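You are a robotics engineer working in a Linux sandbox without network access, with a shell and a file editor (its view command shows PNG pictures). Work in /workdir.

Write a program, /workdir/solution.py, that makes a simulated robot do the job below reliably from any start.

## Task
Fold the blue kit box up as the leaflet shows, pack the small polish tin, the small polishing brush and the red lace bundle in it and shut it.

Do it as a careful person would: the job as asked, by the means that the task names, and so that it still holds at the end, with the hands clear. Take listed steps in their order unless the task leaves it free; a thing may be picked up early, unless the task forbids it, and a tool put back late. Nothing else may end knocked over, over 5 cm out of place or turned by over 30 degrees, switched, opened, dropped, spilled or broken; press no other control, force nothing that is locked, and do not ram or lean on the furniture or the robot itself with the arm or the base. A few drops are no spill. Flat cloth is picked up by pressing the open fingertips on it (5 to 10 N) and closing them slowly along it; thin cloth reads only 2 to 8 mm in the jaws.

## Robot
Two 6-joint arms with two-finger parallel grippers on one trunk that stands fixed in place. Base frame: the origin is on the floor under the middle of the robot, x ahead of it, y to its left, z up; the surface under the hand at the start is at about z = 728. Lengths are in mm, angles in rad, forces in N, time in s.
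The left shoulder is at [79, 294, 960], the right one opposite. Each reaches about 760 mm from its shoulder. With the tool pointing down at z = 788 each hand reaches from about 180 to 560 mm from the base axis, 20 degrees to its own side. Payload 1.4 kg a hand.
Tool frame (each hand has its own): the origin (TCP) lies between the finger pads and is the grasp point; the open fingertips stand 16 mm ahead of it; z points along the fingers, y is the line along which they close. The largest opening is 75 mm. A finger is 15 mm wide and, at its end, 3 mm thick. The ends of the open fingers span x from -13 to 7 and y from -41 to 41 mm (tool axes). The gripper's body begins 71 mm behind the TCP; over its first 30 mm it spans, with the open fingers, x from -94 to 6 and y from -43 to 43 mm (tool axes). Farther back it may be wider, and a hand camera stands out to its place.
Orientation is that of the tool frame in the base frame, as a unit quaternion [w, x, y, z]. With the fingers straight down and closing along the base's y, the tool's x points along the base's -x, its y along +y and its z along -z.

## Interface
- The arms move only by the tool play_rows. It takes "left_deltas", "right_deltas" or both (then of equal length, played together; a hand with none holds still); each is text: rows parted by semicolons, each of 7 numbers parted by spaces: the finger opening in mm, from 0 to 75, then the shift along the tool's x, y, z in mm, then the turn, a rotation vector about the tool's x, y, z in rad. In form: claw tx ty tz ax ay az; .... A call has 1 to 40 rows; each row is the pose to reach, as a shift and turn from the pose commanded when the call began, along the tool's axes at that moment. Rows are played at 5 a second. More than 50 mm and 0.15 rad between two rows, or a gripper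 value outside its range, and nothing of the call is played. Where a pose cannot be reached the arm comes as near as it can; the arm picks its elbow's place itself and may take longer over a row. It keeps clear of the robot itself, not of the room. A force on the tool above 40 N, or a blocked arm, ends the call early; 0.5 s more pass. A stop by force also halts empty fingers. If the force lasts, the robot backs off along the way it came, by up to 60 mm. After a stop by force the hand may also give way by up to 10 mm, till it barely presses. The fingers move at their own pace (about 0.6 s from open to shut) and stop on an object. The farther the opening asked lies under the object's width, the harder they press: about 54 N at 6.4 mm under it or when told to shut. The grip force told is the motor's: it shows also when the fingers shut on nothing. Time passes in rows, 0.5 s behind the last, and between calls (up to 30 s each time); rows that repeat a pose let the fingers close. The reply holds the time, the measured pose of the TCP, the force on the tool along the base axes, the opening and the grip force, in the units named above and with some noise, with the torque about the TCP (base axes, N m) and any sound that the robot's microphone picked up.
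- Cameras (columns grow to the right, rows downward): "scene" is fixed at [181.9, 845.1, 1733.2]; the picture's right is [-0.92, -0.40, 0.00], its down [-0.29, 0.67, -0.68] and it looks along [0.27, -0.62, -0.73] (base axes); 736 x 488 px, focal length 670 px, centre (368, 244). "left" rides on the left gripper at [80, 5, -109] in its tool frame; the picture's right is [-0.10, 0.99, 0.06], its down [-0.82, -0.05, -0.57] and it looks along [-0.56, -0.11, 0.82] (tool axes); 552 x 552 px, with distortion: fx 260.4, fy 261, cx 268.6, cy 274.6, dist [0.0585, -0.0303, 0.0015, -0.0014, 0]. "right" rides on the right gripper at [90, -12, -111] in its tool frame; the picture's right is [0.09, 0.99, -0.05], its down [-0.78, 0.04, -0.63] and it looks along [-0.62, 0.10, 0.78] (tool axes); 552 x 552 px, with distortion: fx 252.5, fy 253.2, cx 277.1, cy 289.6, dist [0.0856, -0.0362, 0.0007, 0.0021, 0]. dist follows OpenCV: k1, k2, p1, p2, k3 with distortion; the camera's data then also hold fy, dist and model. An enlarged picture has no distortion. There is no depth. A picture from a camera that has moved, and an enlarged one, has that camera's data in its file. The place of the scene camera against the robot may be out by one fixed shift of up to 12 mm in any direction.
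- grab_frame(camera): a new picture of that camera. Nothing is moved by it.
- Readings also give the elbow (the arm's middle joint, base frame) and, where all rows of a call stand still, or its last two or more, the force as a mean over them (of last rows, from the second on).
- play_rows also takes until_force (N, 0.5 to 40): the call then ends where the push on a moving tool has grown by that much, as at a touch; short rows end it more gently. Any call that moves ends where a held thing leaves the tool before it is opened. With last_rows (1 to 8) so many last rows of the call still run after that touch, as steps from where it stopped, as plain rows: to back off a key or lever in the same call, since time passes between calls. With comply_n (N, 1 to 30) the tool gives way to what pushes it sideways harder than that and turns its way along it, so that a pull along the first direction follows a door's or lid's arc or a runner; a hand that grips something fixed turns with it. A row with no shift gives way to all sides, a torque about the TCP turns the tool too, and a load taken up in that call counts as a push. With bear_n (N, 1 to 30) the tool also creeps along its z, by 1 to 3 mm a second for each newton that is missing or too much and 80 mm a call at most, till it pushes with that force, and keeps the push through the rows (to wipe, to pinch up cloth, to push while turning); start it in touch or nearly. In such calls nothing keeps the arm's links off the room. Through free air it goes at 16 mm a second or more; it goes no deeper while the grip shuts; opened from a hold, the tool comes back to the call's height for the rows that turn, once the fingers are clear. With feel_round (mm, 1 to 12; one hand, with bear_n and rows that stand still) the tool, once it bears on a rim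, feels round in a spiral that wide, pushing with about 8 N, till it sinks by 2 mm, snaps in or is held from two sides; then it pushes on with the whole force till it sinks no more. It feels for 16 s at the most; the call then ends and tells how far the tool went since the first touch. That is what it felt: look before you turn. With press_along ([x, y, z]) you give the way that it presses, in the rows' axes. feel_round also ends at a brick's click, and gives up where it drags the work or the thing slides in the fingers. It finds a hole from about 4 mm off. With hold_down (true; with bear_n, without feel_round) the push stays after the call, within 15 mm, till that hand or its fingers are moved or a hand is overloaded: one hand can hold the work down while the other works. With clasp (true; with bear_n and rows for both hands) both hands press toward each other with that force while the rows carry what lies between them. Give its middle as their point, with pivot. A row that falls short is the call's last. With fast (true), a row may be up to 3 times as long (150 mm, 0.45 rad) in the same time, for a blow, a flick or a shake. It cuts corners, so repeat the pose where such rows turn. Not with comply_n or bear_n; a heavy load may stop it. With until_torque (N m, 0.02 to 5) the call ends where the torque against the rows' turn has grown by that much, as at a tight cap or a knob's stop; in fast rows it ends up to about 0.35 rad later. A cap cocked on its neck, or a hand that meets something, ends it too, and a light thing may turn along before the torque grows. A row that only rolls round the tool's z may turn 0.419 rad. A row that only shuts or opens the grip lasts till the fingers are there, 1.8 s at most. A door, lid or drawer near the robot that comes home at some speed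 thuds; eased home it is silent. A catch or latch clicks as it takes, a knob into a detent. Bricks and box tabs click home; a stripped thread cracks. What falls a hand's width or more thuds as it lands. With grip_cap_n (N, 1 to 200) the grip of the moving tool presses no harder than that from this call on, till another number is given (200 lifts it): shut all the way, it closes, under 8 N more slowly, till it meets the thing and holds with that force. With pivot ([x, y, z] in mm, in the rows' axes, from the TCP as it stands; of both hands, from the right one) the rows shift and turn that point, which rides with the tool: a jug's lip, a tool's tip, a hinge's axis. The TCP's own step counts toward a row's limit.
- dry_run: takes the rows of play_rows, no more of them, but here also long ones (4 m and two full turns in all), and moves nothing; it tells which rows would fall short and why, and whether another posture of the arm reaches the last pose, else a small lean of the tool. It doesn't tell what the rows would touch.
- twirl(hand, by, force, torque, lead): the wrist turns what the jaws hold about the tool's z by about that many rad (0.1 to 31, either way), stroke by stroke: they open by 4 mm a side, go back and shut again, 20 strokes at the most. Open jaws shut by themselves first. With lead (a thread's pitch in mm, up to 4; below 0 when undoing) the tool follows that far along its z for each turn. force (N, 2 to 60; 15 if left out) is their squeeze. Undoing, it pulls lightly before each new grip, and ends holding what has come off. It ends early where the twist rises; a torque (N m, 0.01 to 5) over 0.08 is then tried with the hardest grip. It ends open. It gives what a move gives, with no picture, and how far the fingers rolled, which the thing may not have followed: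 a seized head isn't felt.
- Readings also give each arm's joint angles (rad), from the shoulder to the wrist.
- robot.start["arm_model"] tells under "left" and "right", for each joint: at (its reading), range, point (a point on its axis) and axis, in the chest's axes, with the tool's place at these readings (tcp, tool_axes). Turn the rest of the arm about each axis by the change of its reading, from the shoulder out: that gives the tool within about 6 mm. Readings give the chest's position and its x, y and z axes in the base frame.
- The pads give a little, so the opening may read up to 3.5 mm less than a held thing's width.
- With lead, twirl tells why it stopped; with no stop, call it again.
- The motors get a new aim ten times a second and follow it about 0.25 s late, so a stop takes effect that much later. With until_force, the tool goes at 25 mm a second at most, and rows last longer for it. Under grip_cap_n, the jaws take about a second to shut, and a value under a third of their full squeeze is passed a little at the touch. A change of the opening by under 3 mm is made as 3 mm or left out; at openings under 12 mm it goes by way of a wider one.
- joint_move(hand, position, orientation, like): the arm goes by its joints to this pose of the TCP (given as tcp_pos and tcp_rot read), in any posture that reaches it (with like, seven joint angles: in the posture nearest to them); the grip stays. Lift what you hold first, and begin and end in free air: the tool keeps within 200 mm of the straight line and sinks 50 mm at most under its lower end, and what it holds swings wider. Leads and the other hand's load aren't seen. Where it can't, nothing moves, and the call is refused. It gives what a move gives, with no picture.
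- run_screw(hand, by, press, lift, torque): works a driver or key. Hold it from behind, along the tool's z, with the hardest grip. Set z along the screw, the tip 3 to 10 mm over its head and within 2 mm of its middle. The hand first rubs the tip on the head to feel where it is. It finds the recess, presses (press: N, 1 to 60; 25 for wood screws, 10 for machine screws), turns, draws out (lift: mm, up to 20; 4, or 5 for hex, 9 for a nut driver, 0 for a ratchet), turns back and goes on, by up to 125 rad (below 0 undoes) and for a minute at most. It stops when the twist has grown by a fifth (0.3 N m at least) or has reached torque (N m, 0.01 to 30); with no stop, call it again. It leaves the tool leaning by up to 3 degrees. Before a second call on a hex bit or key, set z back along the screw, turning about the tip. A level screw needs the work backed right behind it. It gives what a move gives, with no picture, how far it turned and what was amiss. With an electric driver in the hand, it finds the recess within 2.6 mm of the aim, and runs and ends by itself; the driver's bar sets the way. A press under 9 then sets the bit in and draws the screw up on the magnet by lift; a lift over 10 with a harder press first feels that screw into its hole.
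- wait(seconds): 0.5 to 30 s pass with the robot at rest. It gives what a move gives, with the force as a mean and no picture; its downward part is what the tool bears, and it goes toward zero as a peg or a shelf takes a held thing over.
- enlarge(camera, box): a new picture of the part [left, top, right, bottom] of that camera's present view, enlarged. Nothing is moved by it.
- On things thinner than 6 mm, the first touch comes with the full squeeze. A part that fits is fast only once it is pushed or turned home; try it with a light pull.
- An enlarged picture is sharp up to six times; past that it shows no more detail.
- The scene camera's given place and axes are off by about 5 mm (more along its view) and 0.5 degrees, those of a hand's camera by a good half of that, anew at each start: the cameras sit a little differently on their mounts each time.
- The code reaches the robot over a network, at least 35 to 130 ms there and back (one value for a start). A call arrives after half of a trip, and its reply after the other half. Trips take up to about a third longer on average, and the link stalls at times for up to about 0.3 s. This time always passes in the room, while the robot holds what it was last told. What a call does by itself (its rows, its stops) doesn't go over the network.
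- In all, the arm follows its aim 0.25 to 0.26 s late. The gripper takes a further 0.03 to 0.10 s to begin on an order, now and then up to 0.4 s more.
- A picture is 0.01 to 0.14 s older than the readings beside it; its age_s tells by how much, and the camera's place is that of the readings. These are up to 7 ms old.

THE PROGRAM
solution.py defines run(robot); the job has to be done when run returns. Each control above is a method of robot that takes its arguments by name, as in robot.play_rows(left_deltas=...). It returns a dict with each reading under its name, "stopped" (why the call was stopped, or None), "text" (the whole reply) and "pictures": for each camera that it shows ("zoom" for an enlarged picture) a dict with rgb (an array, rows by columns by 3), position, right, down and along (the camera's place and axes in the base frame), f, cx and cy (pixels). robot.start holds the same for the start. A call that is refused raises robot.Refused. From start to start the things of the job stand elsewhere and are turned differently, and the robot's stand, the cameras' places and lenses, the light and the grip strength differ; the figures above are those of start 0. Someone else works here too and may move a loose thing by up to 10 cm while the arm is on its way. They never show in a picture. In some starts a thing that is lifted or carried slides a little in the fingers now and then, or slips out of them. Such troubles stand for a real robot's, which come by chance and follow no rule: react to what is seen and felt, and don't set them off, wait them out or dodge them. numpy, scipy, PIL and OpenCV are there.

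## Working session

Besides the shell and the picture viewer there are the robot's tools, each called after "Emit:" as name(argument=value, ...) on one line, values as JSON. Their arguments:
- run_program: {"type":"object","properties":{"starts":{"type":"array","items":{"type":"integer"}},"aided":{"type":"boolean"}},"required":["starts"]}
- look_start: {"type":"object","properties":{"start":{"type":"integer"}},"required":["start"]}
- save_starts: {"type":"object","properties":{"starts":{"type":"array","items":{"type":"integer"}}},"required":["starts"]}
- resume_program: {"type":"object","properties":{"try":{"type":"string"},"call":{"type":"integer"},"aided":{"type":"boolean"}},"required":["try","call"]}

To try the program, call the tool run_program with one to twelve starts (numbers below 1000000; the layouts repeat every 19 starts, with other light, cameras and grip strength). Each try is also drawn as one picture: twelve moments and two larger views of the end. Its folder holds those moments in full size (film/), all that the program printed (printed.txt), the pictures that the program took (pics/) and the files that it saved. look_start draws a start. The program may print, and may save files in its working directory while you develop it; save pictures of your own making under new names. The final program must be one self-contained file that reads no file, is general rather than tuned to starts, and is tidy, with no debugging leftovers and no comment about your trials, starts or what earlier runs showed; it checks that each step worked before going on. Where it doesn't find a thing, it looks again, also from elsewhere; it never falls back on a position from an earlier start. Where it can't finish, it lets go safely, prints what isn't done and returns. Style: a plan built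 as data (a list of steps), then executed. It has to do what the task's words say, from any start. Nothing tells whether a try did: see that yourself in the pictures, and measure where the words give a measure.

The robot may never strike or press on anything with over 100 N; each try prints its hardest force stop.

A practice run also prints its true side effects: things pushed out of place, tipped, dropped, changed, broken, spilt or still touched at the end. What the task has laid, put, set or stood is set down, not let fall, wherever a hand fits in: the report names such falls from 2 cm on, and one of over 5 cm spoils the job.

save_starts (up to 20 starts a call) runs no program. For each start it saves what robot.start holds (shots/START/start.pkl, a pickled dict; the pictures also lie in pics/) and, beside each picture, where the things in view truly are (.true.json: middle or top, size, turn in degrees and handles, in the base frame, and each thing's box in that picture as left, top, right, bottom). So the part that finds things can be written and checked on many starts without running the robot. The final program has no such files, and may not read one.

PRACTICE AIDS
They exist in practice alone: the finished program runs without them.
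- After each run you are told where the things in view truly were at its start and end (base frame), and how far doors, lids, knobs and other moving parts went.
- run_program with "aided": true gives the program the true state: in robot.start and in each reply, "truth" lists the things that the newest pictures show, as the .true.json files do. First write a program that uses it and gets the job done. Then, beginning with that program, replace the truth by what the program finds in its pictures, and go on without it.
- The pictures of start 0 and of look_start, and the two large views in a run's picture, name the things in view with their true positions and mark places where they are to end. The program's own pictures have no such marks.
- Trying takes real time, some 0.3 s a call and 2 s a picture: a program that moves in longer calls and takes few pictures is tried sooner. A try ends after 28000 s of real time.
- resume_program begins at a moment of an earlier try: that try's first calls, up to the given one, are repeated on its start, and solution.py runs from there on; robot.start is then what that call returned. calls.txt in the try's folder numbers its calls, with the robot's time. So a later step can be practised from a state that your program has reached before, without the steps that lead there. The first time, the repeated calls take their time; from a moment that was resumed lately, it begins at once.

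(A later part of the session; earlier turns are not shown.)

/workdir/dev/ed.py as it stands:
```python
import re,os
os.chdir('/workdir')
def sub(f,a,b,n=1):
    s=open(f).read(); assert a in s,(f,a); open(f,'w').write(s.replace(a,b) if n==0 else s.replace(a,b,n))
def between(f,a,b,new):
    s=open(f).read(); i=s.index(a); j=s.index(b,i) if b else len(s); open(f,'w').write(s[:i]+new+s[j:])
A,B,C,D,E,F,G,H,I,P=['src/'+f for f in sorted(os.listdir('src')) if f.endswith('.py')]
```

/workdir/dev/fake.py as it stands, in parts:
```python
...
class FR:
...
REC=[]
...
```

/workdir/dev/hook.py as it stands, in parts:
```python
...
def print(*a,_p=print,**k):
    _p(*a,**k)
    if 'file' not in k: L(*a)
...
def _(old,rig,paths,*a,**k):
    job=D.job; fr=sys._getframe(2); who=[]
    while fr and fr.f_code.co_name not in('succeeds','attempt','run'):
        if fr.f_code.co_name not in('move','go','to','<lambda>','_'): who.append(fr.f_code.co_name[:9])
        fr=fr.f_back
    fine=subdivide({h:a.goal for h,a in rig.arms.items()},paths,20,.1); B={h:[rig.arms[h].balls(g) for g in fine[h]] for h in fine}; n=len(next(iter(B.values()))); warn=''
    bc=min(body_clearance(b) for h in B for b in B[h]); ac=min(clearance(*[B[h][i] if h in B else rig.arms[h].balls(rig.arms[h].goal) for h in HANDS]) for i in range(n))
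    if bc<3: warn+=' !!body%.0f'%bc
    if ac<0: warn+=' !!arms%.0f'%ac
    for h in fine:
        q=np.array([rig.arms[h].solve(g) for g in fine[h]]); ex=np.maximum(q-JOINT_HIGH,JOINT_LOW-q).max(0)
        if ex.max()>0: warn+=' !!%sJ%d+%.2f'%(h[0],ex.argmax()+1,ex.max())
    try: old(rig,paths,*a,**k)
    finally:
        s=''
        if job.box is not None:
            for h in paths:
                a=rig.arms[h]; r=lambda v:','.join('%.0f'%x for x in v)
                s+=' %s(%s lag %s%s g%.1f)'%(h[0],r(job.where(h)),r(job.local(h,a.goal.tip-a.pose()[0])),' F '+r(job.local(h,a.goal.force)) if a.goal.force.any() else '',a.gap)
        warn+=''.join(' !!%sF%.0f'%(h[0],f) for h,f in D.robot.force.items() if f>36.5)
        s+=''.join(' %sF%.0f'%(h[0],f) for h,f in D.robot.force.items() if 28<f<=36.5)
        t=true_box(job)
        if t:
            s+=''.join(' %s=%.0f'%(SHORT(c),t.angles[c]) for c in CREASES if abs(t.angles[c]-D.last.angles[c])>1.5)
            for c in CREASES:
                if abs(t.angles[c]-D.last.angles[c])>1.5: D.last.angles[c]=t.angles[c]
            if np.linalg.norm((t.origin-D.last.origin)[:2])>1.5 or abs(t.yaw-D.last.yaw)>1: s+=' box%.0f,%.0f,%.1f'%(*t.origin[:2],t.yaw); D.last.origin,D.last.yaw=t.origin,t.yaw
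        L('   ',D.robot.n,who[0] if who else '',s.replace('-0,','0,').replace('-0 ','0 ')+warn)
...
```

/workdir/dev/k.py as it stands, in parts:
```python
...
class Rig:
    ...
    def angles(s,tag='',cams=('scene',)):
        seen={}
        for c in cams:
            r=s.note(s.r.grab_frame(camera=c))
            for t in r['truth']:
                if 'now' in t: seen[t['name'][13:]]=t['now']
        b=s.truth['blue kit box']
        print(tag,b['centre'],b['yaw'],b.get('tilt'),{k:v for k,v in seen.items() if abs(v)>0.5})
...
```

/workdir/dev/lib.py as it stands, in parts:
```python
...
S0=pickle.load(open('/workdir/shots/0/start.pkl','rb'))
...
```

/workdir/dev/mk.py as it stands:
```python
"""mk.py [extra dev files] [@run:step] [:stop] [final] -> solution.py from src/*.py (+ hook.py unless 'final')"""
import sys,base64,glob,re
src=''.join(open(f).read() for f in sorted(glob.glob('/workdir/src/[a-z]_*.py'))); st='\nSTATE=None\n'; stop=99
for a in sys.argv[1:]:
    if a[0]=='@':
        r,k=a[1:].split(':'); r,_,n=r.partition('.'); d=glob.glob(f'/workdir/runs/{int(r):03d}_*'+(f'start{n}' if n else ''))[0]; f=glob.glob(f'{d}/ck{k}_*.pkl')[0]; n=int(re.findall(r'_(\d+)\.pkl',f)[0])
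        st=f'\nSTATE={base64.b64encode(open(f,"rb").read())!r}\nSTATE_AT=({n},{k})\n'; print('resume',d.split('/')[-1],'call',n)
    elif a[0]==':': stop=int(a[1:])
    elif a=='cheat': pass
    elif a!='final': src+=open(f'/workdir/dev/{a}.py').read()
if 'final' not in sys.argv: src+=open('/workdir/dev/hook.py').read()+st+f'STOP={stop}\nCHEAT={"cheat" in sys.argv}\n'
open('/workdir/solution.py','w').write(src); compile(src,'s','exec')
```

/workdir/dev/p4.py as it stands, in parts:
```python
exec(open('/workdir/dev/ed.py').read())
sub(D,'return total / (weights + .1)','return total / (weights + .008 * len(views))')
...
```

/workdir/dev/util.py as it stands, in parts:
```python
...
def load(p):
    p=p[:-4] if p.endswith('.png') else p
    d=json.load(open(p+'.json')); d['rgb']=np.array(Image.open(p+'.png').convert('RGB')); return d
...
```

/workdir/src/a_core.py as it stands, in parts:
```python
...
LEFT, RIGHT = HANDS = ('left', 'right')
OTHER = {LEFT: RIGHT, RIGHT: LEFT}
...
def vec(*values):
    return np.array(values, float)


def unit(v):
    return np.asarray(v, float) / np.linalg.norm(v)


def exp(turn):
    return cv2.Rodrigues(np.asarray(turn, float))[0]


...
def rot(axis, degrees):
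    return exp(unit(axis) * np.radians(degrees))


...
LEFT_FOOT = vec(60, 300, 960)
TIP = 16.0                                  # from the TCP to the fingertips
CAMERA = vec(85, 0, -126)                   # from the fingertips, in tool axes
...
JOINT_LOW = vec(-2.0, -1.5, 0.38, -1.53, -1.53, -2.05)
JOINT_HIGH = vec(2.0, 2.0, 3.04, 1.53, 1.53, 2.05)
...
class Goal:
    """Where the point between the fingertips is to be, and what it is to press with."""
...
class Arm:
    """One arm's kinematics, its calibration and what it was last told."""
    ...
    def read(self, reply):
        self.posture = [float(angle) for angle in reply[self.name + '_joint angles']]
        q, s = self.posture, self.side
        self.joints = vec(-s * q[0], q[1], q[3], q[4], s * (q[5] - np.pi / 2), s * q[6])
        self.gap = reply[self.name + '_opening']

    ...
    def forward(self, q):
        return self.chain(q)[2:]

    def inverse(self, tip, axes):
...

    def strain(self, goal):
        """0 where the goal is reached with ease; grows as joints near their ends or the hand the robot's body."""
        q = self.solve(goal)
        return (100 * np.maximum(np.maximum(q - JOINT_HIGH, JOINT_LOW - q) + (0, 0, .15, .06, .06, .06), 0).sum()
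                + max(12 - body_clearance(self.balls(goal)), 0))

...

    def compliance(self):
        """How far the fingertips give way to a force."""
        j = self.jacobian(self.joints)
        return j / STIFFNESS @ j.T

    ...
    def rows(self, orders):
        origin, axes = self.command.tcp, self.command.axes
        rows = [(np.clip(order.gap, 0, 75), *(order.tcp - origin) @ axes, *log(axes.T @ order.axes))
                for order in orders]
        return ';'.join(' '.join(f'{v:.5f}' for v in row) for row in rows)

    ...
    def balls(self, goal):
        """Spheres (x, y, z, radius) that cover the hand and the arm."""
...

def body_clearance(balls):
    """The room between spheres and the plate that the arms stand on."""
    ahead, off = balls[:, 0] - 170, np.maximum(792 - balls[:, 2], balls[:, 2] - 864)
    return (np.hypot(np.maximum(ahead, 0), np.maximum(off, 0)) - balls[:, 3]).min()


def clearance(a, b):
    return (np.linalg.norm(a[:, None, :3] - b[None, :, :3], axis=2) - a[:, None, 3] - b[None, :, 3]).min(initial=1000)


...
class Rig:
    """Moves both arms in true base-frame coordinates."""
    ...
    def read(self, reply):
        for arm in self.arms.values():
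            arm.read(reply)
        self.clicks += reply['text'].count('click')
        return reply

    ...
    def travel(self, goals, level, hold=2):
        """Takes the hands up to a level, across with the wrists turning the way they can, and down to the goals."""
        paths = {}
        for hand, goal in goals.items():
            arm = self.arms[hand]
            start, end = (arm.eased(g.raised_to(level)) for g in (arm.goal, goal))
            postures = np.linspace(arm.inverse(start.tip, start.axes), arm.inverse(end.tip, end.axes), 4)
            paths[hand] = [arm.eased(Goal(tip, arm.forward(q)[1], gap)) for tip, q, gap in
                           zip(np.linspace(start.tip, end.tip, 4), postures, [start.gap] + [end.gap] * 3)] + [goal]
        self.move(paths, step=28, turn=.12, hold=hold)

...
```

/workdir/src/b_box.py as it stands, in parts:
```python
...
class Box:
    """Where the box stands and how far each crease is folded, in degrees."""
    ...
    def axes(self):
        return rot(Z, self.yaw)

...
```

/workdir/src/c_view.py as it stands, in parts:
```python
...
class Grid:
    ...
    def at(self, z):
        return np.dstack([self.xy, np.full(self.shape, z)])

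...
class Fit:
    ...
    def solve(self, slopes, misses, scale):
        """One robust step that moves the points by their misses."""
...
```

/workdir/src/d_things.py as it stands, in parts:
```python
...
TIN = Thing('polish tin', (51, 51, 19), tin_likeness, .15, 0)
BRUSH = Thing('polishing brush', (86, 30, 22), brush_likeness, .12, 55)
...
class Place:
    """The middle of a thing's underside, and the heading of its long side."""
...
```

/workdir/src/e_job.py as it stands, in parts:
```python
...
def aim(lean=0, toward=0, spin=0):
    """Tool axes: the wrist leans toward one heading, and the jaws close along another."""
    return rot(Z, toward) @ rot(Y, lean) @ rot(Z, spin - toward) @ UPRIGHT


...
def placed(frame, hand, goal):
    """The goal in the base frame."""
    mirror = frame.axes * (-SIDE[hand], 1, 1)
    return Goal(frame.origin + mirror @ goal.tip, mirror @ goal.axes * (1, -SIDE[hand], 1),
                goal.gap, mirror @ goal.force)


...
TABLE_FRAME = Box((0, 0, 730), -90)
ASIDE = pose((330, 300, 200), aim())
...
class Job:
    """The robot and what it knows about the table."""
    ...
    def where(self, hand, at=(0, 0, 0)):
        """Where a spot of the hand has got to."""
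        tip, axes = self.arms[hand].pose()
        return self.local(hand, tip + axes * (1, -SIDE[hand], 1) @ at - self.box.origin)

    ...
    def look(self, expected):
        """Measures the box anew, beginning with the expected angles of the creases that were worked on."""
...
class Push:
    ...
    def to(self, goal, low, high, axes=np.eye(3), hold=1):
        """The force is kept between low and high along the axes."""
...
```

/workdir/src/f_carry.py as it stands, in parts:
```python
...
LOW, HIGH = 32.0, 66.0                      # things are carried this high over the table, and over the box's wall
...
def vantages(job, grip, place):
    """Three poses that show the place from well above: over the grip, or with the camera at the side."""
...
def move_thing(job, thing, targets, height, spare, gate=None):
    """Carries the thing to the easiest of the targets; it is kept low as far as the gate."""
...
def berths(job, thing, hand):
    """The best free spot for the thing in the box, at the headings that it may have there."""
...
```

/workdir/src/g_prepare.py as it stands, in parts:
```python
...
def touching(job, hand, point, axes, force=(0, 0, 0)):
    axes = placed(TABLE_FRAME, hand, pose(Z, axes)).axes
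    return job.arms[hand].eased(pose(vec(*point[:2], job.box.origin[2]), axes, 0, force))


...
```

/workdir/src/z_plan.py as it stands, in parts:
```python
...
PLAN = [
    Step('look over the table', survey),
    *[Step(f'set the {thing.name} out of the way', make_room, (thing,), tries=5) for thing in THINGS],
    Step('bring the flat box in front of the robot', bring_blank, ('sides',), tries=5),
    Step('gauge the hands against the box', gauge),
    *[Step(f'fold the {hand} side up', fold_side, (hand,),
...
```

View /workdir/runs/091_start320/film.png

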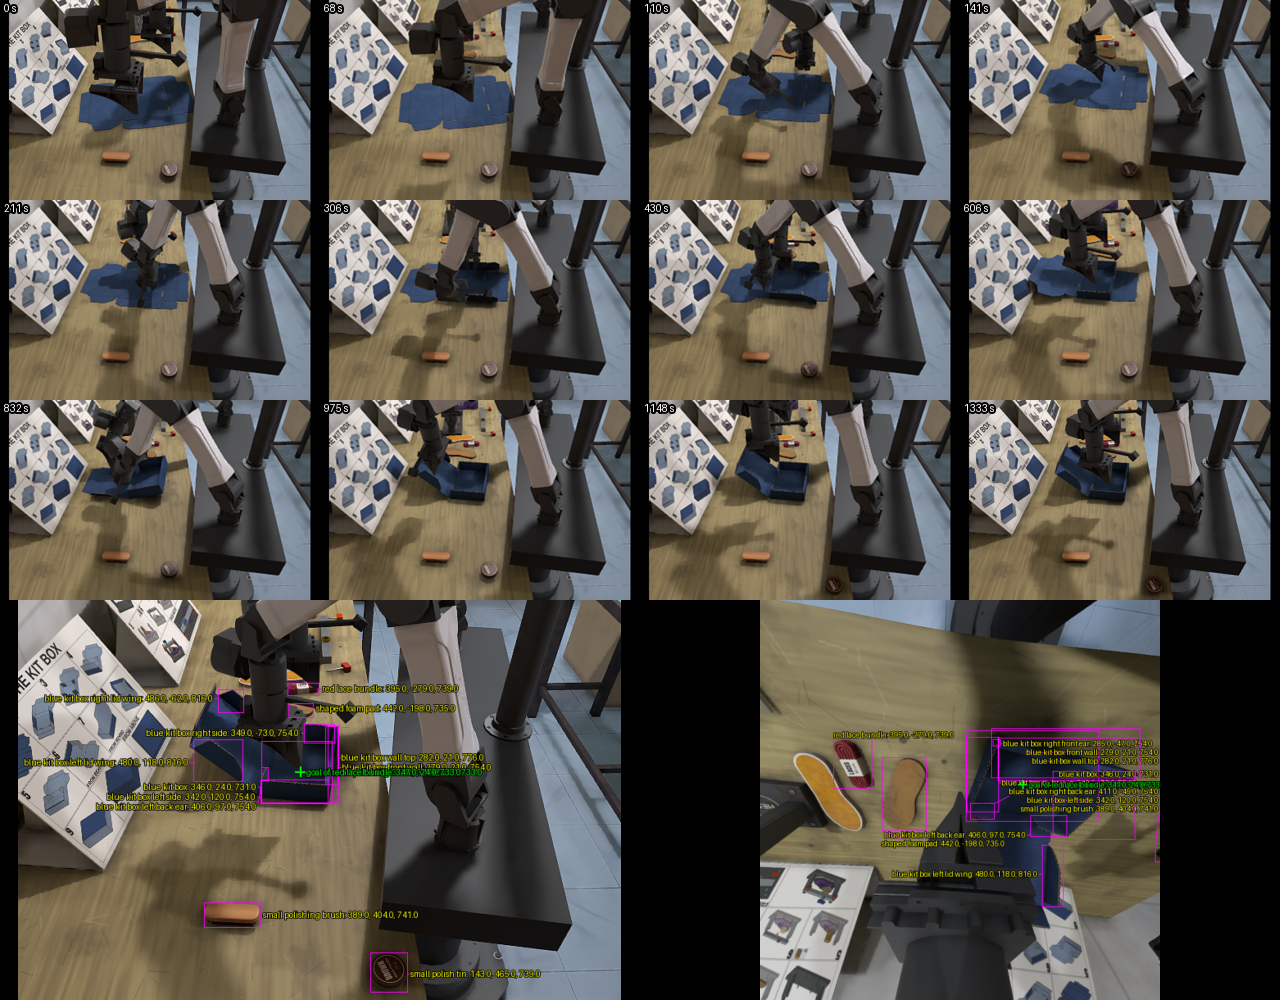

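```bash
cd /workdir; grep -l dry_run dev/*.py; cat $(grep -l dry_run dev/p*.py | tail -1); cat dev/fake.py; awk '$2>960 && $2<1200' runs/091_start320/calls.txt | head -60
```

```text
"""ideal robot: lists per action the least clearance (arms, body) and joint margins. usage: fake.py x y [actions]"""
exec(open('/workdir/dev/lib.py').read()); exec(open('/workdir/src/z_plan.py').read())
class FR:
    start=S0; Refused=KeyError
REC=[]
def fmove(rig,paths,step=20,turn=.08,hold=1):
    fine=subdivide({h:a.goal for h,a in rig.arms.items()},paths,20,.1); fr=sys._getframe(1)
    while fr.f_code.co_name in('move','go','to','travel','hold_down','ease_off'): fr=fr.f_back
    B={h:[rig.arms[h].balls(g) for g in fine[h]] for h in fine}; n=len(next(iter(B.values())))
    bc=min(body_clearance(b) for h in B for b in B[h]); ac=min(clearance(*[B[h][i] if h in B else rig.arms[h].balls(rig.arms[h].goal) for h in HANDS]) for i in range(n))
    ex=np.max([np.maximum((q:=np.array([rig.arms[h].solve(g) for g in fine[h]]))-JOINT_HIGH,JOINT_LOW-q).max(0) for h in fine],0)
    REC.append((fr.f_code.co_name,fr.f_lineno,ac,bc,ex))
    for h in fine:
        a=rig.arms[h]; a.goal=fine[h][-1]; a.joints=a.solve(a.goal); a.gap=8.6 if a.goal.gap==2 else a.goal.gap
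Rig.clicks=property(lambda s:2,lambda s,v:None); Rig.move=fmove; Rig.wait=lambda s,t:None; Job.expect_card=lambda *a:None; Job.snap=lambda *a:[]
Job.look=lambda s,e:(s.look_from(LOOKOUTS,s.box),s.box.angles.update(e))
def dry(x,y,steps,quiet=False):
    job=Job(FR); job.box=Box((x,y,728),-90); job.stations=dict(sides=job.box,front=Box((max(x,402),y,728),-90),lid=Box((max(396,min(x,400)),y,728),-90))
    for a in job.arms.values(): a.error=a.error*0
    job.look({})
    for k,s in enumerate(PLAN):
        if not(s.creases or s.action is carry_tray): continue
        REC.clear()
        if not steps or k in steps or s.action is carry_tray:
            try: s.action(job,*s.arguments)
            except Failed as e: print('  failed',e)
        job.look({c:v[1] for c,v in s.creases.items()})
        if (not steps or k in steps) and not quiet:
            print(k,s.name,'|',' '.join('%s:%d'%(f[:6],l)+(' a%.0f'%a if a<22 else '')+(' b%.0f'%b if b<15 else '')+(' J%d%+.2f'%(e.argmax()+1,e.max()) if e.max()>-.04 else '')+';' for f,l,a,b,e in REC if a<22 or b<15 or e.max()>-.04)[:420])
if __name__=='__main__': dry(float(sys.argv[1]),float(sys.argv[2]),[*map(int,sys.argv[3:])])
387 961.0 s play_rows
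388 961.1 s grab_frame
389 961.2 s grab_frame
390 974.8 s play_rows
391 974.9 s grab_frame
392 975.0 s grab_frame
393 979.9 s play_rows
394 979.9 s grab_frame
395 980.1 s grab_frame
396 986.9 s play_rows
397 986.9 s grab_frame
398 988.6 s play_rows
399 989.4 s play_rows
400 990.2 s joint_move
401 991.0 s joint_move
402 992.4 s play_rows
403 993.9 s play_rows
404 996.1 s play_rows
405 997.5 s play_rows
406 998.3 s joint_move
407 999.1 s joint_move
408 1004.1 s play_rows
409 1004.2 s grab_frame
410 1004.4 s grab_frame
411 1009.2 s play_rows
412 1009.3 s grab_frame
413 1009.4 s grab_frame
414 1015.5 s play_rows
415 1015.6 s grab_frame
416 1015.7 s grab_frame
417 1020.6 s play_rows
418 1020.7 s grab_frame
419 1021.0 s grab_frame
420 1025.3 s play_rows
421 1025.4 s grab_frame
422 1025.5 s grab_frame
423 1029.2 s play_rows
424 1029.3 s grab_frame
425 1029.4 s grab_frame
426 1034.3 s play_rows
427 1034.4 s grab_frame
428 1034.5 s grab_frame
429 1037.6 s play_rows
430 1037.7 s grab_frame
431 1037.8 s grab_frame
432 1041.4 s play_rows
433 1041.5 s grab_frame
434 1041.7 s grab_frame
435 1044.7 s play_rows
436 1044.8 s grab_frame
437 1044.9 s grab_frame
438 1051.0 s play_rows
439 1051.8 s joint_move
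440 1052.6 s joint_move
441 1054.0 s play_rows
442 1055.4 s play_rows
443 1057.5 s play_rows
444 1058.8 s play_rows
445 1059.7 s joint_move
446 1060.5 s joint_move
```

```bash
cd /workdir; cat > dev/p5.py <<'EOF'

import pickle
def run(robot):
    job=Job(robot); rng=np.random.default_rng(1); out=[]
    job.rig.travel({h:placed(TABLE_FRAME,h,ASIDE) for h in HANDS},900)
    for hand in HANDS:
        arm=job.arms[hand]; n=0
        while n<(1300 if hand==LEFT else 500):
            tip=vec(rng.uniform(60,270),arm.side*rng.uniform(60,600),rng.uniform(728,rng.choice([750,900])))
            g=Goal(tip,aim(rng.uniform(0,45),rng.uniform(0,360),rng.uniform(0,360)),rng.choice([30,50,75]))
            q=arm.inverse(g.tip,g.axes)
            if (np.maximum(q-JOINT_HIGH,JOINT_LOW-q)>-.02).any() or body_clearance(arm.balls(g))>35: continue
            n+=1
            try: t=robot.dry_run(**{hand+'_deltas':arm.rows([g])})['text']
            except robot.Refused as e: t='REFUSED '+str(e)
            out.append((hand,g.tip,g.axes,g.gap,t))
    pickle.dump(({h:(a.command.tip,a.command.axes) for h,a in job.arms.items()},out),open('dry.pkl','wb'))
EOF
python3 dev/mk.py p5 final
```

```text
(no output)
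```

Emit:
run_program(starts=[320], aided=true)

```text
start 320: the program ran to its end; ended at 180 s after 1801 calls; force stops 0; side effects: none; picture: runs/092_start320/film.png
truly, at the start (base frame, mm): blue kit box middle [328.0, 116.0, 731.0], turned -73.0 degrees; small polish tin middle [220.0, 425.0, 739.0], turned -59.0 degrees; blue kit box inside top [330.0, 116.0, 733.0], turned -73.0 degrees; small polishing brush middle [389.0, 404.0, 741.0], turned 5.0 degrees; red lace bundle middle [436.0, -64.0, 739.0], turned -164.0 degrees; blue kit box front wall middle [243.0, 89.0, 731.0], turned to -0.0 degrees (shut 90.0, open 0.0); blue kit box right front ear middle [276.0, -25.0, 731.0], turned to -0.0 degrees (shut 90.0, open 0.0); blue kit box wall top middle [218.0, 82.0, 731.0], turned to -0.0 degrees (shut 90.0, open 0.0); blue kit box inner wall middle [194.0, 74.0, 731.0], turned to 0.0 degrees (shut 90.0, open 0.0); blue kit box right side middle [363.0, 2.0, 731.0], turned to 0.0 degrees (shut 90.0, open 0.0); blue kit box left front ear middle [205.0, 202.0, 731.0], turned to -0.0 degrees (shut 90.0, open 0.0); blue kit box back wall middle [414.0, 142.0, 731.0], turned to -0.0 degrees (shut 90.0, open 0.0); blue kit box right back ear middle [448.0, 28.0, 731.0], turned to 0.0 degrees (shut 90.0, open 0.0); blue kit box left side middle [293.0, 230.0, 731.0], turned to 0.0 degrees (shut 90.0, open 0.0); blue kit box left back ear middle [378.0, 256.0, 731.0], turned to 0.0 degrees (shut 90.0, open 0.0); blue kit box lid middle [494.0, 167.0, 731.0], turned to -0.0 degrees (shut 90.0, open 0.0)
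truly, at the end (base frame, mm): blue kit box middle [328.0, 116.0, 731.0], turned -73.0 degrees; small polish tin middle [220.0, 425.0, 739.0], turned -59.0 degrees; blue kit box inside top [330.0, 116.0, 733.0], turned -73.0 degrees; small polishing brush middle [389.0, 404.0, 741.0], turned 5.0 degrees; red lace bundle middle [436.0, -64.0, 739.0], turned -164.0 degrees; red lock pin middle [319.0, -390.0, 739.0], turned -60.0 degrees; blue kit box left side middle [293.0, 230.0, 731.0], turned to 0.0 degrees (shut 90.0, open 0.0); blue kit box left back ear middle [378.0, 256.0, 731.0], turned to 0.0 degrees (shut 90.0, open 0.0); blue kit box left front ear middle [205.0, 202.0, 731.0], turned to -0.0 degrees (shut 90.0, open 0.0); blue kit box left lid wing middle [464.0, 272.0, 731.0], turned to 0.0 degrees (shut 90.0, open 0.0); small white sole middle [479.0, -324.0, 735.0], turned 18.0 degrees; shaped foam pad middle [442.0, -198.0, 735.0], turned -9.0 degrees; blue kit box back wall middle [414.0, 142.0, 731.0], turned to -0.0 degrees (shut 90.0, open 0.0); cross beam middle [375.0, -559.0, 745.0], turned -80.0 degrees; blue kit box front wall middle [243.0, 89.0, 731.0], turned to -0.0 degrees (shut 90.0, open 0.0); blue kit box lid middle [494.0, 167.0, 731.0], turned to -0.0 degrees (shut 90.0, open 0.0)
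truly, parts that move: blue kit box front wall turns from 90 (shut) to 0 (open) degrees: -0 at the start, -0 to -0 on the way, -0 at the end; blue kit box right front ear turns from 90 (shut) to 0 (open) degrees: -0 at the start, -0 to -0 on the way, -0 at the end; blue kit box wall top turns from 90 (shut) to 0 (open) degrees: -0 at the start, -0 to -0 on the way, -0 at the end; blue kit box inner wall turns from 90 (shut) to 0 (open) degrees: 0 at the start, 0 to 0 on the way, 0 at the end; blue kit box right side turns from 90 (shut) to 0 (open) degrees: 0 at the start, 0 to 0 on the way, 0 at the end; blue kit box left front ear turns from 90 (shut) to 0 (open) degrees: -0 at the start, -0 to -0 on the way, -0 at the end; blue kit box back wall turns from 90 (shut) to 0 (open) degrees: -0 at the start, -0 to -0 on the way, -0 at the end; blue kit box right back ear turns from 90 (shut) to 0 (open) degrees: 0 at the start, 0 to 0 on the way, 0 at the end
```

```bash
cd /workdir; cp bak/g/solution_final.py solution.py; python3 -c "
import pickle,re,collections,glob
c,o=pickle.load(open(glob.glob('runs/092*/dry.pkl')[0],'rb'))
C=collections.Counter(re.sub(r'-?[\d.]+','N',t[4]) for t in o)
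for k,n in C.most_common(14): print(n,k[:420])
print([t[4] for t in o if 'body' in t[4]][0])"
```

```text
785 every row is in reach
421 left hand would fall short: row N (row N: the arm would meet the robot's body; short by N mm and N rad; no clear posture reaches the last pose from here)
247 left hand would fall short: row N (row N: the arm would meet the robot's body; short by N mm and N rad; no clear posture reaches the last pose from here; it does with the tool turned by [N, N, N] rad about the base axes)
141 right hand would fall short: row N (row N: the arm would meet the robot's body; short by N mm and N rad; no clear posture reaches the last pose from here)
102 right hand would fall short: row N (row N: the arm would meet the robot's body; short by N mm and N rad; no clear posture reaches the last pose from here; it does with the tool turned by [N, N, N] rad about the base axes)
39 left hand would fall short: row N (row N: the arm would meet the robot's body; short by N mm and N rad; another posture of the arm reaches the last pose)
26 left hand would fall short: row N (row N: joint N at its end (N is at the shoulder); short by N mm and N rad; another posture of the arm reaches the last pose)
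13 right hand would fall short: row N (row N: the arm would meet the robot's body; short by N mm and N rad; another posture of the arm reaches the last pose)
11 left hand would fall short: row N (row N: joint N at its end (N is at the shoulder); short by N mm and N rad; no clear posture reaches the last pose from here)
6 right hand would fall short: row N (row N: joint N at its end (N is at the shoulder); short by N mm and N rad; another posture of the arm reaches the last pose)
4 left hand would fall short: row N (row N: joint N at its end (N is at the shoulder); short by N mm and N rad; no clear posture reaches the last pose from here; it does with the tool turned by [N, N, N] rad about the base axes)
4 right hand would fall short: row N (row N: joint N at its end (N is at the shoulder); short by N mm and N rad; no clear posture reaches the last pose from here)
1 right hand would fall short: row N (row N: joint N at its end (N is at the shoulder); short by N mm and N rad; no clear posture reaches the last pose from here; it does with the tool turned by [N, N, N] rad about the base axes)
left hand would fall short: row 1 (row 1: the arm would meet the robot's body; short by 64.0 mm and 0.14 rad; no clear posture reaches the last pose from here)
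```

```bash
cd /workdir/dev; cat > t47.py <<'EOF'
exec(open('/workdir/dev/lib.py').read())
from scipy.optimize import minimize
c,O=pickle.load(open(glob.glob('../runs/092*/dry.pkl')[0],'rb')); arms={h:Arm(h,S0) for h in HANDS}
O=[o for o in O if not('joint' in o[4] and 'no clear' in o[4])]
ok=np.array(['no clear' not in o[4] for o in O]); Bs=np.array([arms[o[0]].balls(Goal(*o[1:4])) for o in O]); Bs[...,1]=abs(Bs[...,1]); tips=np.array([o[1] for o in O])
def clr(p,B=Bs):
    d=np.stack([B[...,0]-p[0],B[...,1]-p[1],np.maximum(p[2]-B[...,2],B[...,2]-p[3])],-1)
    plate=np.linalg.norm(np.maximum(d,0),axis=-1)+np.minimum(d.max(-1),0)
    post=np.hypot(np.linalg.norm(B[...,:2]-(60,300),axis=-1),np.maximum(B[...,2]-960,0))-p[4]
    post[:,-4:]=1e3
    return np.minimum(plate,post)-B[...,3]
def table(c):
    for a,b in zip([-99,-20,-10,-5,0,5,10,15,20,30],[-20,-10,-5,0,5,10,15,20,30,999]):
        s=(c>=a)&(c<b); print('   %4d..%3d  %d/%d ok'%(a,b,ok[s].sum(),s.sum()))
if __name__=='__main__':
    loss=lambda p: np.logaddexp(0,-(clr(p).min(1)-3)/4*np.where(ok,1,-1)).clip(0,4).sum()
    p0=[170,999,792,864,0]; print(loss(p0)); table(clr(p0).min(1))
    p=minimize(loss,[170,400,792,864,45],method='Powell').x; print(p,loss(p)); c=clr(p); table(c.min(1))
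    for i in np.flatnonzero((~ok)&(c.min(1)>10)|ok&(c.min(1)<-8)): print(ok[i],O[i][0][0],tips[i],O[i][3],'%.0f'%c[i].min(),c[i].argmin(),Bs[i,c[i].argmin()],arms[O[i][0]].inverse(*O[i][1:3]))
EOF
python3 t47.py | head -90
```

```text
1976.2087907871864
    -99..-20  290/1090 ok
    -20..-10  91/138 ok
    -10.. -5  70/88 ok
     -5..  0  71/80 ok
      0..  5  57/63 ok
      5.. 10  68/80 ok
     10.. 15  57/62 ok
     15.. 20  51/56 ok
     20.. 30  84/91 ok
     30..999  30/32 ok
[148.3 415.9 767.2 848.7  53.5] 183.06760654161678
    -99..-20  0/614 ok
    -20..-10  4/133 ok
    -10.. -5  6/58 ok
     -5..  0  14/70 ok
      0..  5  31/67 ok
      5.. 10  49/67 ok
     10.. 15  63/64 ok
     15.. 20  52/55 ok
     20.. 30  117/118 ok
     30..999  533/534 ok
False l [128.8 442.5 749.5] 50 22 4 [ 93.4 394.  899.4  24. ] [ 1.6  0.5  2.4  0.5 -0.4  0.1]
False l [166.7 459.4 772.7] 75 18 4 [ 76.9 395.5 890.7  24. ] [ 1.   0.   2.6  0.3 -0.1 -0.3]
True l [130.1 270.1 883.9] 75 -17 11 [ 98.8 279.  907.9   8. ] [-0.3 -0.3  2.5  1.4 -0.3 -1.6]
True l [172.2 397.7 780.9] 75 -13 11 [143.6 380.9 804.    8. ] [ 0.6  0.3  2.4  0.9 -0.1 -1.7]
True l [136.7 438.8 812.7] 75 -9 11 [146.7 415.3 844.    8. ] [ 1.1  0.6  2.   1.2 -0.2 -1.1]
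True l [116.8 439.6 814.7] 75 -15 5 [107.9 408.5 838.9   8. ] [ 1.8  0.4  2.4  1.  -0.3  1.3]
True l [153.9 448.8 789. ] 75 -8 5 [142.5 415.8 809.3   8. ] [ 1.3  0.2  2.4  0.8 -0.   1.6]
False l [187.2 510.8 734.3] 50 17 2 [166.4 438.1 834.6  12. ] [ 1.3  0.3  3.  -0.7 -0.1  1. ]
False r [ 61.  -72.1 899.1] 75 49 5 [ 79.8  37.  906.    8. ] [ 1.6 -0.1  2.1  1.2 -0.2 -2. ]
True r [ 116.9 -353.7  880.2] 75 -10 5 [109.3 314.6 886.9   8. ] [-0.1 -0.   2.4  1.2 -0.2  0.4]
False r [ 205.4 -518.6  744.8] 50 11 18 [ 60.7 447.5 884.2  36. ] [-1.6  0.7  2.9 -0.9  0.6 -1.6]
False r [ 118.7 -209.5  889.1] 75 15 4 [  64.3  247.7 1036.3   24. ] [ 0.7 -0.3  2.4  1.2  0.1 -0.2]
```

```bash
cd /workdir; cat > /tmp/e.py <<'EOF'
exec(open('/workdir/dev/ed.py').read())
sub(A,"""TIP = 16.0 ""","""PLATE_MIDDLE, PLATE_REACH = vec(0, 0, 808), vec(148, 416, 41)      # the plate that the arms' posts stand on
TIP = 16.0 """)
between(A,"    def strain(self","    def compliance",'''    def body_room(self, goal):
        """The room left to the robot's body, truly and by the readings."""
        read = Goal(*self.forward(self.solve(goal)), goal.gap)
        return body_clearance(np.r_[self.balls(goal)[:-4], self.balls(read)[:-4]])

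    def strain(self, goal):
        """0 where the goal is reached with ease; grows as joints near their ends or the hand the robot's body."""
        q = self.solve(goal)
        return (100 * np.maximum(np.maximum(q - JOINT_HIGH, JOINT_LOW - q) + (0, 0, .15, .06, .06, .06), 0).sum()
                + max(13 - self.body_room(goal), 0))

    def leaned(self, goal):
        """The goal, with the hand leaning back as far as the wrist needs it to."""
        for _ in range(12):
            q = self.solve(goal)
            if q[3] < JOINT_HIGH[3] - .05 and q[2] > JOINT_LOW[2] + .1:
                break
            goal = replace(goal, axes=rot(exp(Z * q[0]) @ Y, -3) @ goal.axes)
        return goal

    def eased(self, goal):
        """A goal in free air, leaned and moved out from the robot's body as far as is needed."""
        outward = unit((max(goal.tip[0] - self.foot[0], 1), goal.tip[1] - np.clip(goal.tip[1], -330, 330), 0))
        for shift in range(0, 200, 5):
            free = self.leaned(replace(goal, tip=goal.tip + shift * outward))
            if self.body_room(free) > 13:
                break
        return free

''')
between(A,"def body_clearance","def clearance",'''def body_clearance(balls):
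    """The room between spheres and the robot's plate and posts."""
    beyond = np.abs(balls[:, :3] - PLATE_MIDDLE) - PLATE_REACH
    plate = np.linalg.norm(np.maximum(beyond, 0), axis=1) + np.minimum(beyond.max(1), 0)
    x, y, z = (np.abs(balls[:, :3]) - LEFT_FOOT).T
    return (np.minimum(plate, np.linalg.norm([x, y, np.maximum(z - 30, 0)], axis=0) - 56) - balls[:, 3]).min()


''')
sub(A,"arm.inverse(end.tip, end.axes), 4)","arm.inverse(end.tip, end.axes), 7)")
sub(A,"zip(np.linspace(start.tip, end.tip, 4), postures, [start.gap] + [end.gap] * 3)]","zip(np.linspace(start.tip, end.tip, 7), postures, [start.gap] + [end.gap] * 6)]")
EOF
cd dev; python3 fake.py 341 17 > /tmp/f_old.txt; cd ..; python3 /tmp/e.py; sed -i 's/return job.arms\[hand\].eased(pose(vec(\*point\[:2\]/return job.arms[hand].leaned(pose(vec(*point[:2]/' src/g_prepare.py; grep -n "eased(\|leaned(" src/*.py | cut -c1-170; sed -i 's/bc=min(body_clearance(b) for h in B for b in B\[h\])/bc=min(rig.arms[h].body_room(g) for h in fine for g in fine[h])/' dev/fake.py dev/hook.py; sed -i "s/if bc<3: warn/if bc<9: warn/" dev/hook.py; cd dev; cat /tmp/f_old.txt; python3 fake.py 341 17
```

```text
src/a_core.py:203:    def leaned(self, goal):
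src/a_core.py:212:    def eased(self, goal):
src/a_core.py:216:            free = self.leaned(replace(goal, tip=goal.tip + shift * outward))
src/a_core.py:337:            start, end = (arm.eased(g.raised_to(level)) for g in (arm.goal, goal))
src/a_core.py:339:            paths[hand] = [arm.eased(Goal(tip, arm.forward(q)[1], gap)) for tip, q, gap in
src/e_job.py:110:            self.rig.travel({hand: arm.eased(placed(frame, hand, goal)) for hand, arm in self.arms.items()},
src/e_job.py:142:            clear = arm.eased(loose.drawn_back(35).raised_to(middle[2] + 90))
src/f_carry.py:68:    goals = [arm.eased(grip.goal(place, 75).shifted(shift))
src/f_carry.py:98:    job.rig.travel({grip.hand: arm.eased(above)}, above.tip[2], hold=1)
src/f_carry.py:107:    job.rig.move({grip.hand: [arm.eased(grip.goal(place, opening, 60))]}, step=12)
src/f_carry.py:113:    job.rig.travel({hand: arm.eased(grip.goal(place, wide, 50))}, place.at[2], hold=0)
src/g_prepare.py:104:    return job.arms[hand].leaned(pose(vec(*point[:2], job.box.origin[2]), axes, 0, force))
6 fold the right side up | 
7 fold the left side up | 
8 fold the right back ear in | fold_e:82 a20;
9 fold the left back ear in | fold_e:82 a20;
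10 loosen the back wall | grip_s:88 b14; grip_s:89 b6; grip_s:90 b6; rock:120 b6 J4+0.02; rock:123 b6 J4+0.02; releas:95 b6; releas:96 b6;
11 move the tray to where the front wall can be worked | 
12 fold the right front ear in | 
13 fold the left front ear in | 
14 loosen the front wall | rock:120 b14; rock:123 b14;
15 roll the front wall over and lock it | roll_f:153 b11; roll_f:163 a21; roll_f:167 a20; roll_f:168 a16; lock_f:181 a16; lock_f:188 a16;
16 move the tray to where the lid can be worked | 
17 loosen the lid wings | 
18 fold the right lid wing in | 
19 fold the left lid wing in | 
20 raise the back wall and fold the flap in | raise_:265 J3+0.01;
24 shut the lid | 
6 fold the right side up | 
7 fold the left side up | 
8 fold the right back ear in | fold_e:82 a20;
9 fold the left back ear in | fold_e:82 a20;
10 loosen the back wall | grip_s:89 b15; grip_s:90 b15; rock:120 b15; rock:123 b15; releas:95 b15; releas:96 b15;
11 move the tray to where the front wall can be worked | 
12 fold the right front ear in | 
13 fold the left front ear in | 
14 loosen the front wall | 
15 roll the front wall over and lock it | roll_f:163 a21; roll_f:167 a20; roll_f:168 a16; lock_f:181 a16; lock_f:188 a16;
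16 move the tray to where the lid can be worked | 
17 loosen the lid wings | 
18 fold the right lid wing in | 
19 fold the left lid wing in | 
20 raise the back wall and fold the flap in | raise_:265 J3+0.01;
24 shut the lid | 
```

```bash
cd /workdir/dev; cat > t48.py <<'EOF'
"""feasibility of packing from places near the robot"""
__name__='x'; exec(open('/workdir/dev/fake.py').read())
Job.feel_table=lambda s,h:0
def seen(job,thing,grip):
    p=job.places[thing]
    for goal in vantages(job,grip,p)[:1]:
        job.rig.travel({grip.hand:goal,OTHER[grip.hand]:placed(TABLE_FRAME,OTHER[grip.hand],ASIDE)},p.at[2]+100)
        local=(p.at-goal.tip)@goal.axes-CAMERA; seen.info='steep %.2f off %2.0f'%(unit(goal.tip+goal.axes@CAMERA-p.at)[2],np.degrees(np.arccos(unit(local)@unit((-.59,0,.8)))))
    seen.grip=grip; return True
lies_as_seen=seen
_f=fmove
def fm(rig,paths,*a,**k):
    _f(rig,paths)
    for h in paths:
        if rig.arms[h].gap==0: rig.arms[h].gap=TH.size[1]
    fr=sys._getframe(1)
    while fr.f_code.co_name in('travel',): fr=fr.f_back
    REC[-1]=(fr.f_code.co_name,fr.f_lineno)+REC[-1][2:]
Rig.move=fm
def trial(th,x,y,h,bx=346):
    global TH; TH=th
    job=Job(FR); job.box=Box((bx,20,728),-90)
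    for s in PLAN[:21]: job.box.angles.update({c:v[1] for c,v in s.creases.items()})
    for a in job.arms.values(): a.error=a.error*0
    job.look({}); REC.clear(); job.places={th:Place(vec(x,y,728),h)}
    gate=lambda place: job.box.origin+job.box.axes@(175*np.sign((place.at-job.box.origin)@job.box.axes[:,0]),-10,0)
    t0=time.time()
    try: move_thing(job,th,{hand:berths(job,th,hand) for hand in HANDS},HIGH,10,gate if np.linalg.norm(job.places[th].at-job.box.origin)>190 else None)
    except Failed as e: print('failed',e)
    g=seen.grip
    print(th.name.split()[-1],x,y,h,'|',g.hand[0],g.turn,g.pitch,g.roll,seen.info,'%.1fs |'%(time.time()-t0),' '.join('%s:%d'%(f[:6],l)+(' a%.0f'%a if a<15 else '')+(' b%.0f'%b if b<11 else '')+(' J%d%+.2f'%(e.argmax()+1,e.max()) if e.max()>-.02 else '')+';' for f,l,a,b,e in REC if a<15 or b<11 or e.max()>-.02)[:150])
if len(sys.argv)<2:
  for x,y in [(220,425),(143,465),(125,440),(150,400),(170,350),(190,300),(210,300),(180,200),(200,100),(230,-300),(160,510),(110,520)]:
    trial(TIN,x,y,0)
    for h in (0,45,90,135): trial(BRUSH,x,y,h)
else: exec(sys.argv[1])
EOF
python3 t48.py
```

```text
tin 220 425 0 | l 90 0 0 steep 0.91 off 12 1.7s | 
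brush 220 425 0 | l 0 0 -20 steep 0.89 off 14 0.7s | 
brush 220 425 45 | l 0 10 0 steep 0.95 off  9 0.7s | 
brush 220 425 90 | l 0 0 0 steep 0.91 off 12 0.6s | 
brush 220 425 135 | l 180 0 0 steep 0.91 off 12 0.6s | 
tin 143 465 0 | l 120 0 0 steep 0.91 off 12 1.6s | seen:7 b8; move_t:138 b7;
brush 143 465 0 | l 0 0 -20 steep 0.89 off 15 0.7s | seen:7 b4;
brush 143 465 45 | l 0 10 -20 steep 0.93 off 11 0.7s | 
brush 143 465 90 | l 0 0 20 steep 0.89 off 14 0.7s | seen:7 b6;
brush 143 465 135 | l 0 0 0 steep 0.91 off 12 0.8s | seen:7 b9; move_t:138 b8;
tin 125 440 0 | l 90 20 0 steep 0.98 off  5 2.0s | seen:7 b6; move_t:138 b-3;
brush 125 440 0 | l 0 0 -20 steep 0.88 off 18 0.7s | seen:7 b2; take_h:114 b-12; take_h:118 b-12; move_t:138 b4;
brush 125 440 45 | l 0 30 0 steep 1.00 off  8 0.7s | seen:7 b7; take_h:114 b7; take_h:118 b8; move_t:138 b2;
brush 125 440 90 | l 0 10 20 steep 0.93 off 11 0.7s | seen:7 b7; take_h:118 b9; move_t:138 b3;
brush 125 440 135 | l 0 0 20 steep 0.87 off 15 0.8s | seen:7 b7; take_h:114 b1; take_h:118 b1; move_t:138 b7;
tin 150 400 0 | l 30 30 0 steep 1.00 off  4 1.9s | seen:7 b2; take_h:118 b5; move_t:138 b8;
brush 150 400 0 | l 0 30 0 steep 1.00 off  9 0.7s | take_h:114 b6; take_h:118 b9; move_t:138 b8;
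brush 150 400 45 | l 0 30 -20 steep 0.98 off 11 0.7s | seen:7 b4; take_h:114 b9; take_h:118 b3; move_t:138 b3;
brush 150 400 90 | l 0 30 -20 steep 1.00 off 23 0.7s | take_h:114 b-2; take_h:118 b-1; move_t:138 b-6;
brush 150 400 135 | l 180 30 -10 steep 0.92 off 14 0.7s | take_h:114 b-10; take_h:118 b-9; move_t:138 b6;
tin 170 350 0 | l 0 20 -10 steep 0.98 off  7 1.9s | 
brush 170 350 0 | l 0 20 -10 steep 0.98 off  7 0.7s | 
brush 170 350 45 | l 0 30 0 steep 1.00 off  9 0.7s | take_h:114 b4; take_h:118 b3;
brush 170 350 90 | l 0 0 20 steep 0.86 off 15 0.7s | take_h:114 b-14; take_h:118 b-14; move_t:138 b5;
brush 170 350 135 | l 180 10 -20 steep 0.92 off 13 0.8s | take_h:114 b0; take_h:118 b0;
tin 190 300 0 | l 330 20 0 steep 0.98 off  6 2.1s | 
brush 190 300 0 | l 0 30 0 steep 1.00 off  1 0.7s | 
brush 190 300 45 | l 0 10 20 steep 0.93 off 12 0.7s | take_h:118 b10;
brush 190 300 90 | l 0 0 20 steep 0.87 off 13 0.7s | take_h:114 b6; take_h:118 b6;
brush 190 300 135 | l 180 10 -20 steep 0.93 off 12 0.7s | take_h:118 b10;
tin 210 300 0 | l 300 10 0 steep 0.95 off  9 1.8s | 
brush 210 300 0 | l 0 20 0 steep 0.98 off  5 0.7s | 
brush 210 300 45 | l 0 10 10 steep 0.95 off  9 0.7s | 
brush 210 300 90 | l 0 0 10 steep 0.91 off 13 0.7s | 
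brush 210 300 135 | l 180 10 -10 steep 0.95 off  9 0.8s | 
tin 180 200 0 | l 330 20 0 steep 0.99 off  8 2.0s | 
brush 180 200 0 | l 0 20 0 steep 0.98 off  5 0.7s | 
brush 180 200 45 | l 0 20 0 steep 0.99 off  9 0.7s | take_h:114 b8; take_h:118 b7;
brush 180 200 90 | l 180 0 -20 steep 0.86 off 13 0.7s | take_h:114 b-4; take_h:118 b-4; move_t:138 b10;
brush 180 200 135 | l 180 20 0 steep 0.99 off  9 0.7s | take_h:114 b8; take_h:118 b7;
tin 200 100 0 | l 60 10 10 steep 0.95 off 10 1.8s | 
brush 200 100 0 | l 0 20 0 steep 0.98 off  5 0.7s | 
brush 200 100 45 | l 180 -40 -10 steep 0.79 off 40 0.7s | 
brush 200 100 90 | l 180 0 -10 steep 0.90 off 13 0.6s | take_h:114 b7; take_h:118 b7;
brush 200 100 135 | r 0 -30 20 steep 0.86 off 38 0.7s | 
tin 230 -300 0 | r 60 0 0 steep 0.91 off 12 1.8s | 
brush 230 -300 0 | r 0 20 0 steep 0.98 off  5 0.7s | 
brush 230 -300 45 | r 0 10 0 steep 0.95 off  9 0.7s | 
brush 230 -300 90 | r 0 0 0 steep 0.91 off 12 0.7s | 
brush 230 -300 135 | r 180 10 0 steep 0.95 off  9 0.7s | 
tin 160 510 0 | l 30 0 0 steep 0.91 off 12 1.7s | 
brush 160 510 0 | l 0 0 0 steep 0.91 off 12 0.7s | 
brush 160 510 45 | l 0 0 -10 steep 0.91 off 13 0.7s | 
brush 160 510 90 | l 0 0 10 steep 0.91 off 13 0.7s | 
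brush 160 510 135 | l 0 0 0 steep 0.91 off 12 0.7s | seen:7 b7; move_t:138 b9;
tin 110 520 0 | l 30 0 0 steep 0.91 off 12 1.6s | seen:7 b7;
brush 110 520 0 | l 0 0 0 steep 0.91 off 12 0.7s | seen:7 b8; move_t:138 b7;
brush 110 520 45 | l 0 0 0 steep 0.91 off 12 0.7s | seen:7 b8; move_t:138 b10;
brush 110 520 90 | l 0 10 0 steep 0.95 off  9 0.7s | 
brush 110 520 135 | l 0 0 0 steep 0.91 off 12 0.7s | seen:7 b5;
```

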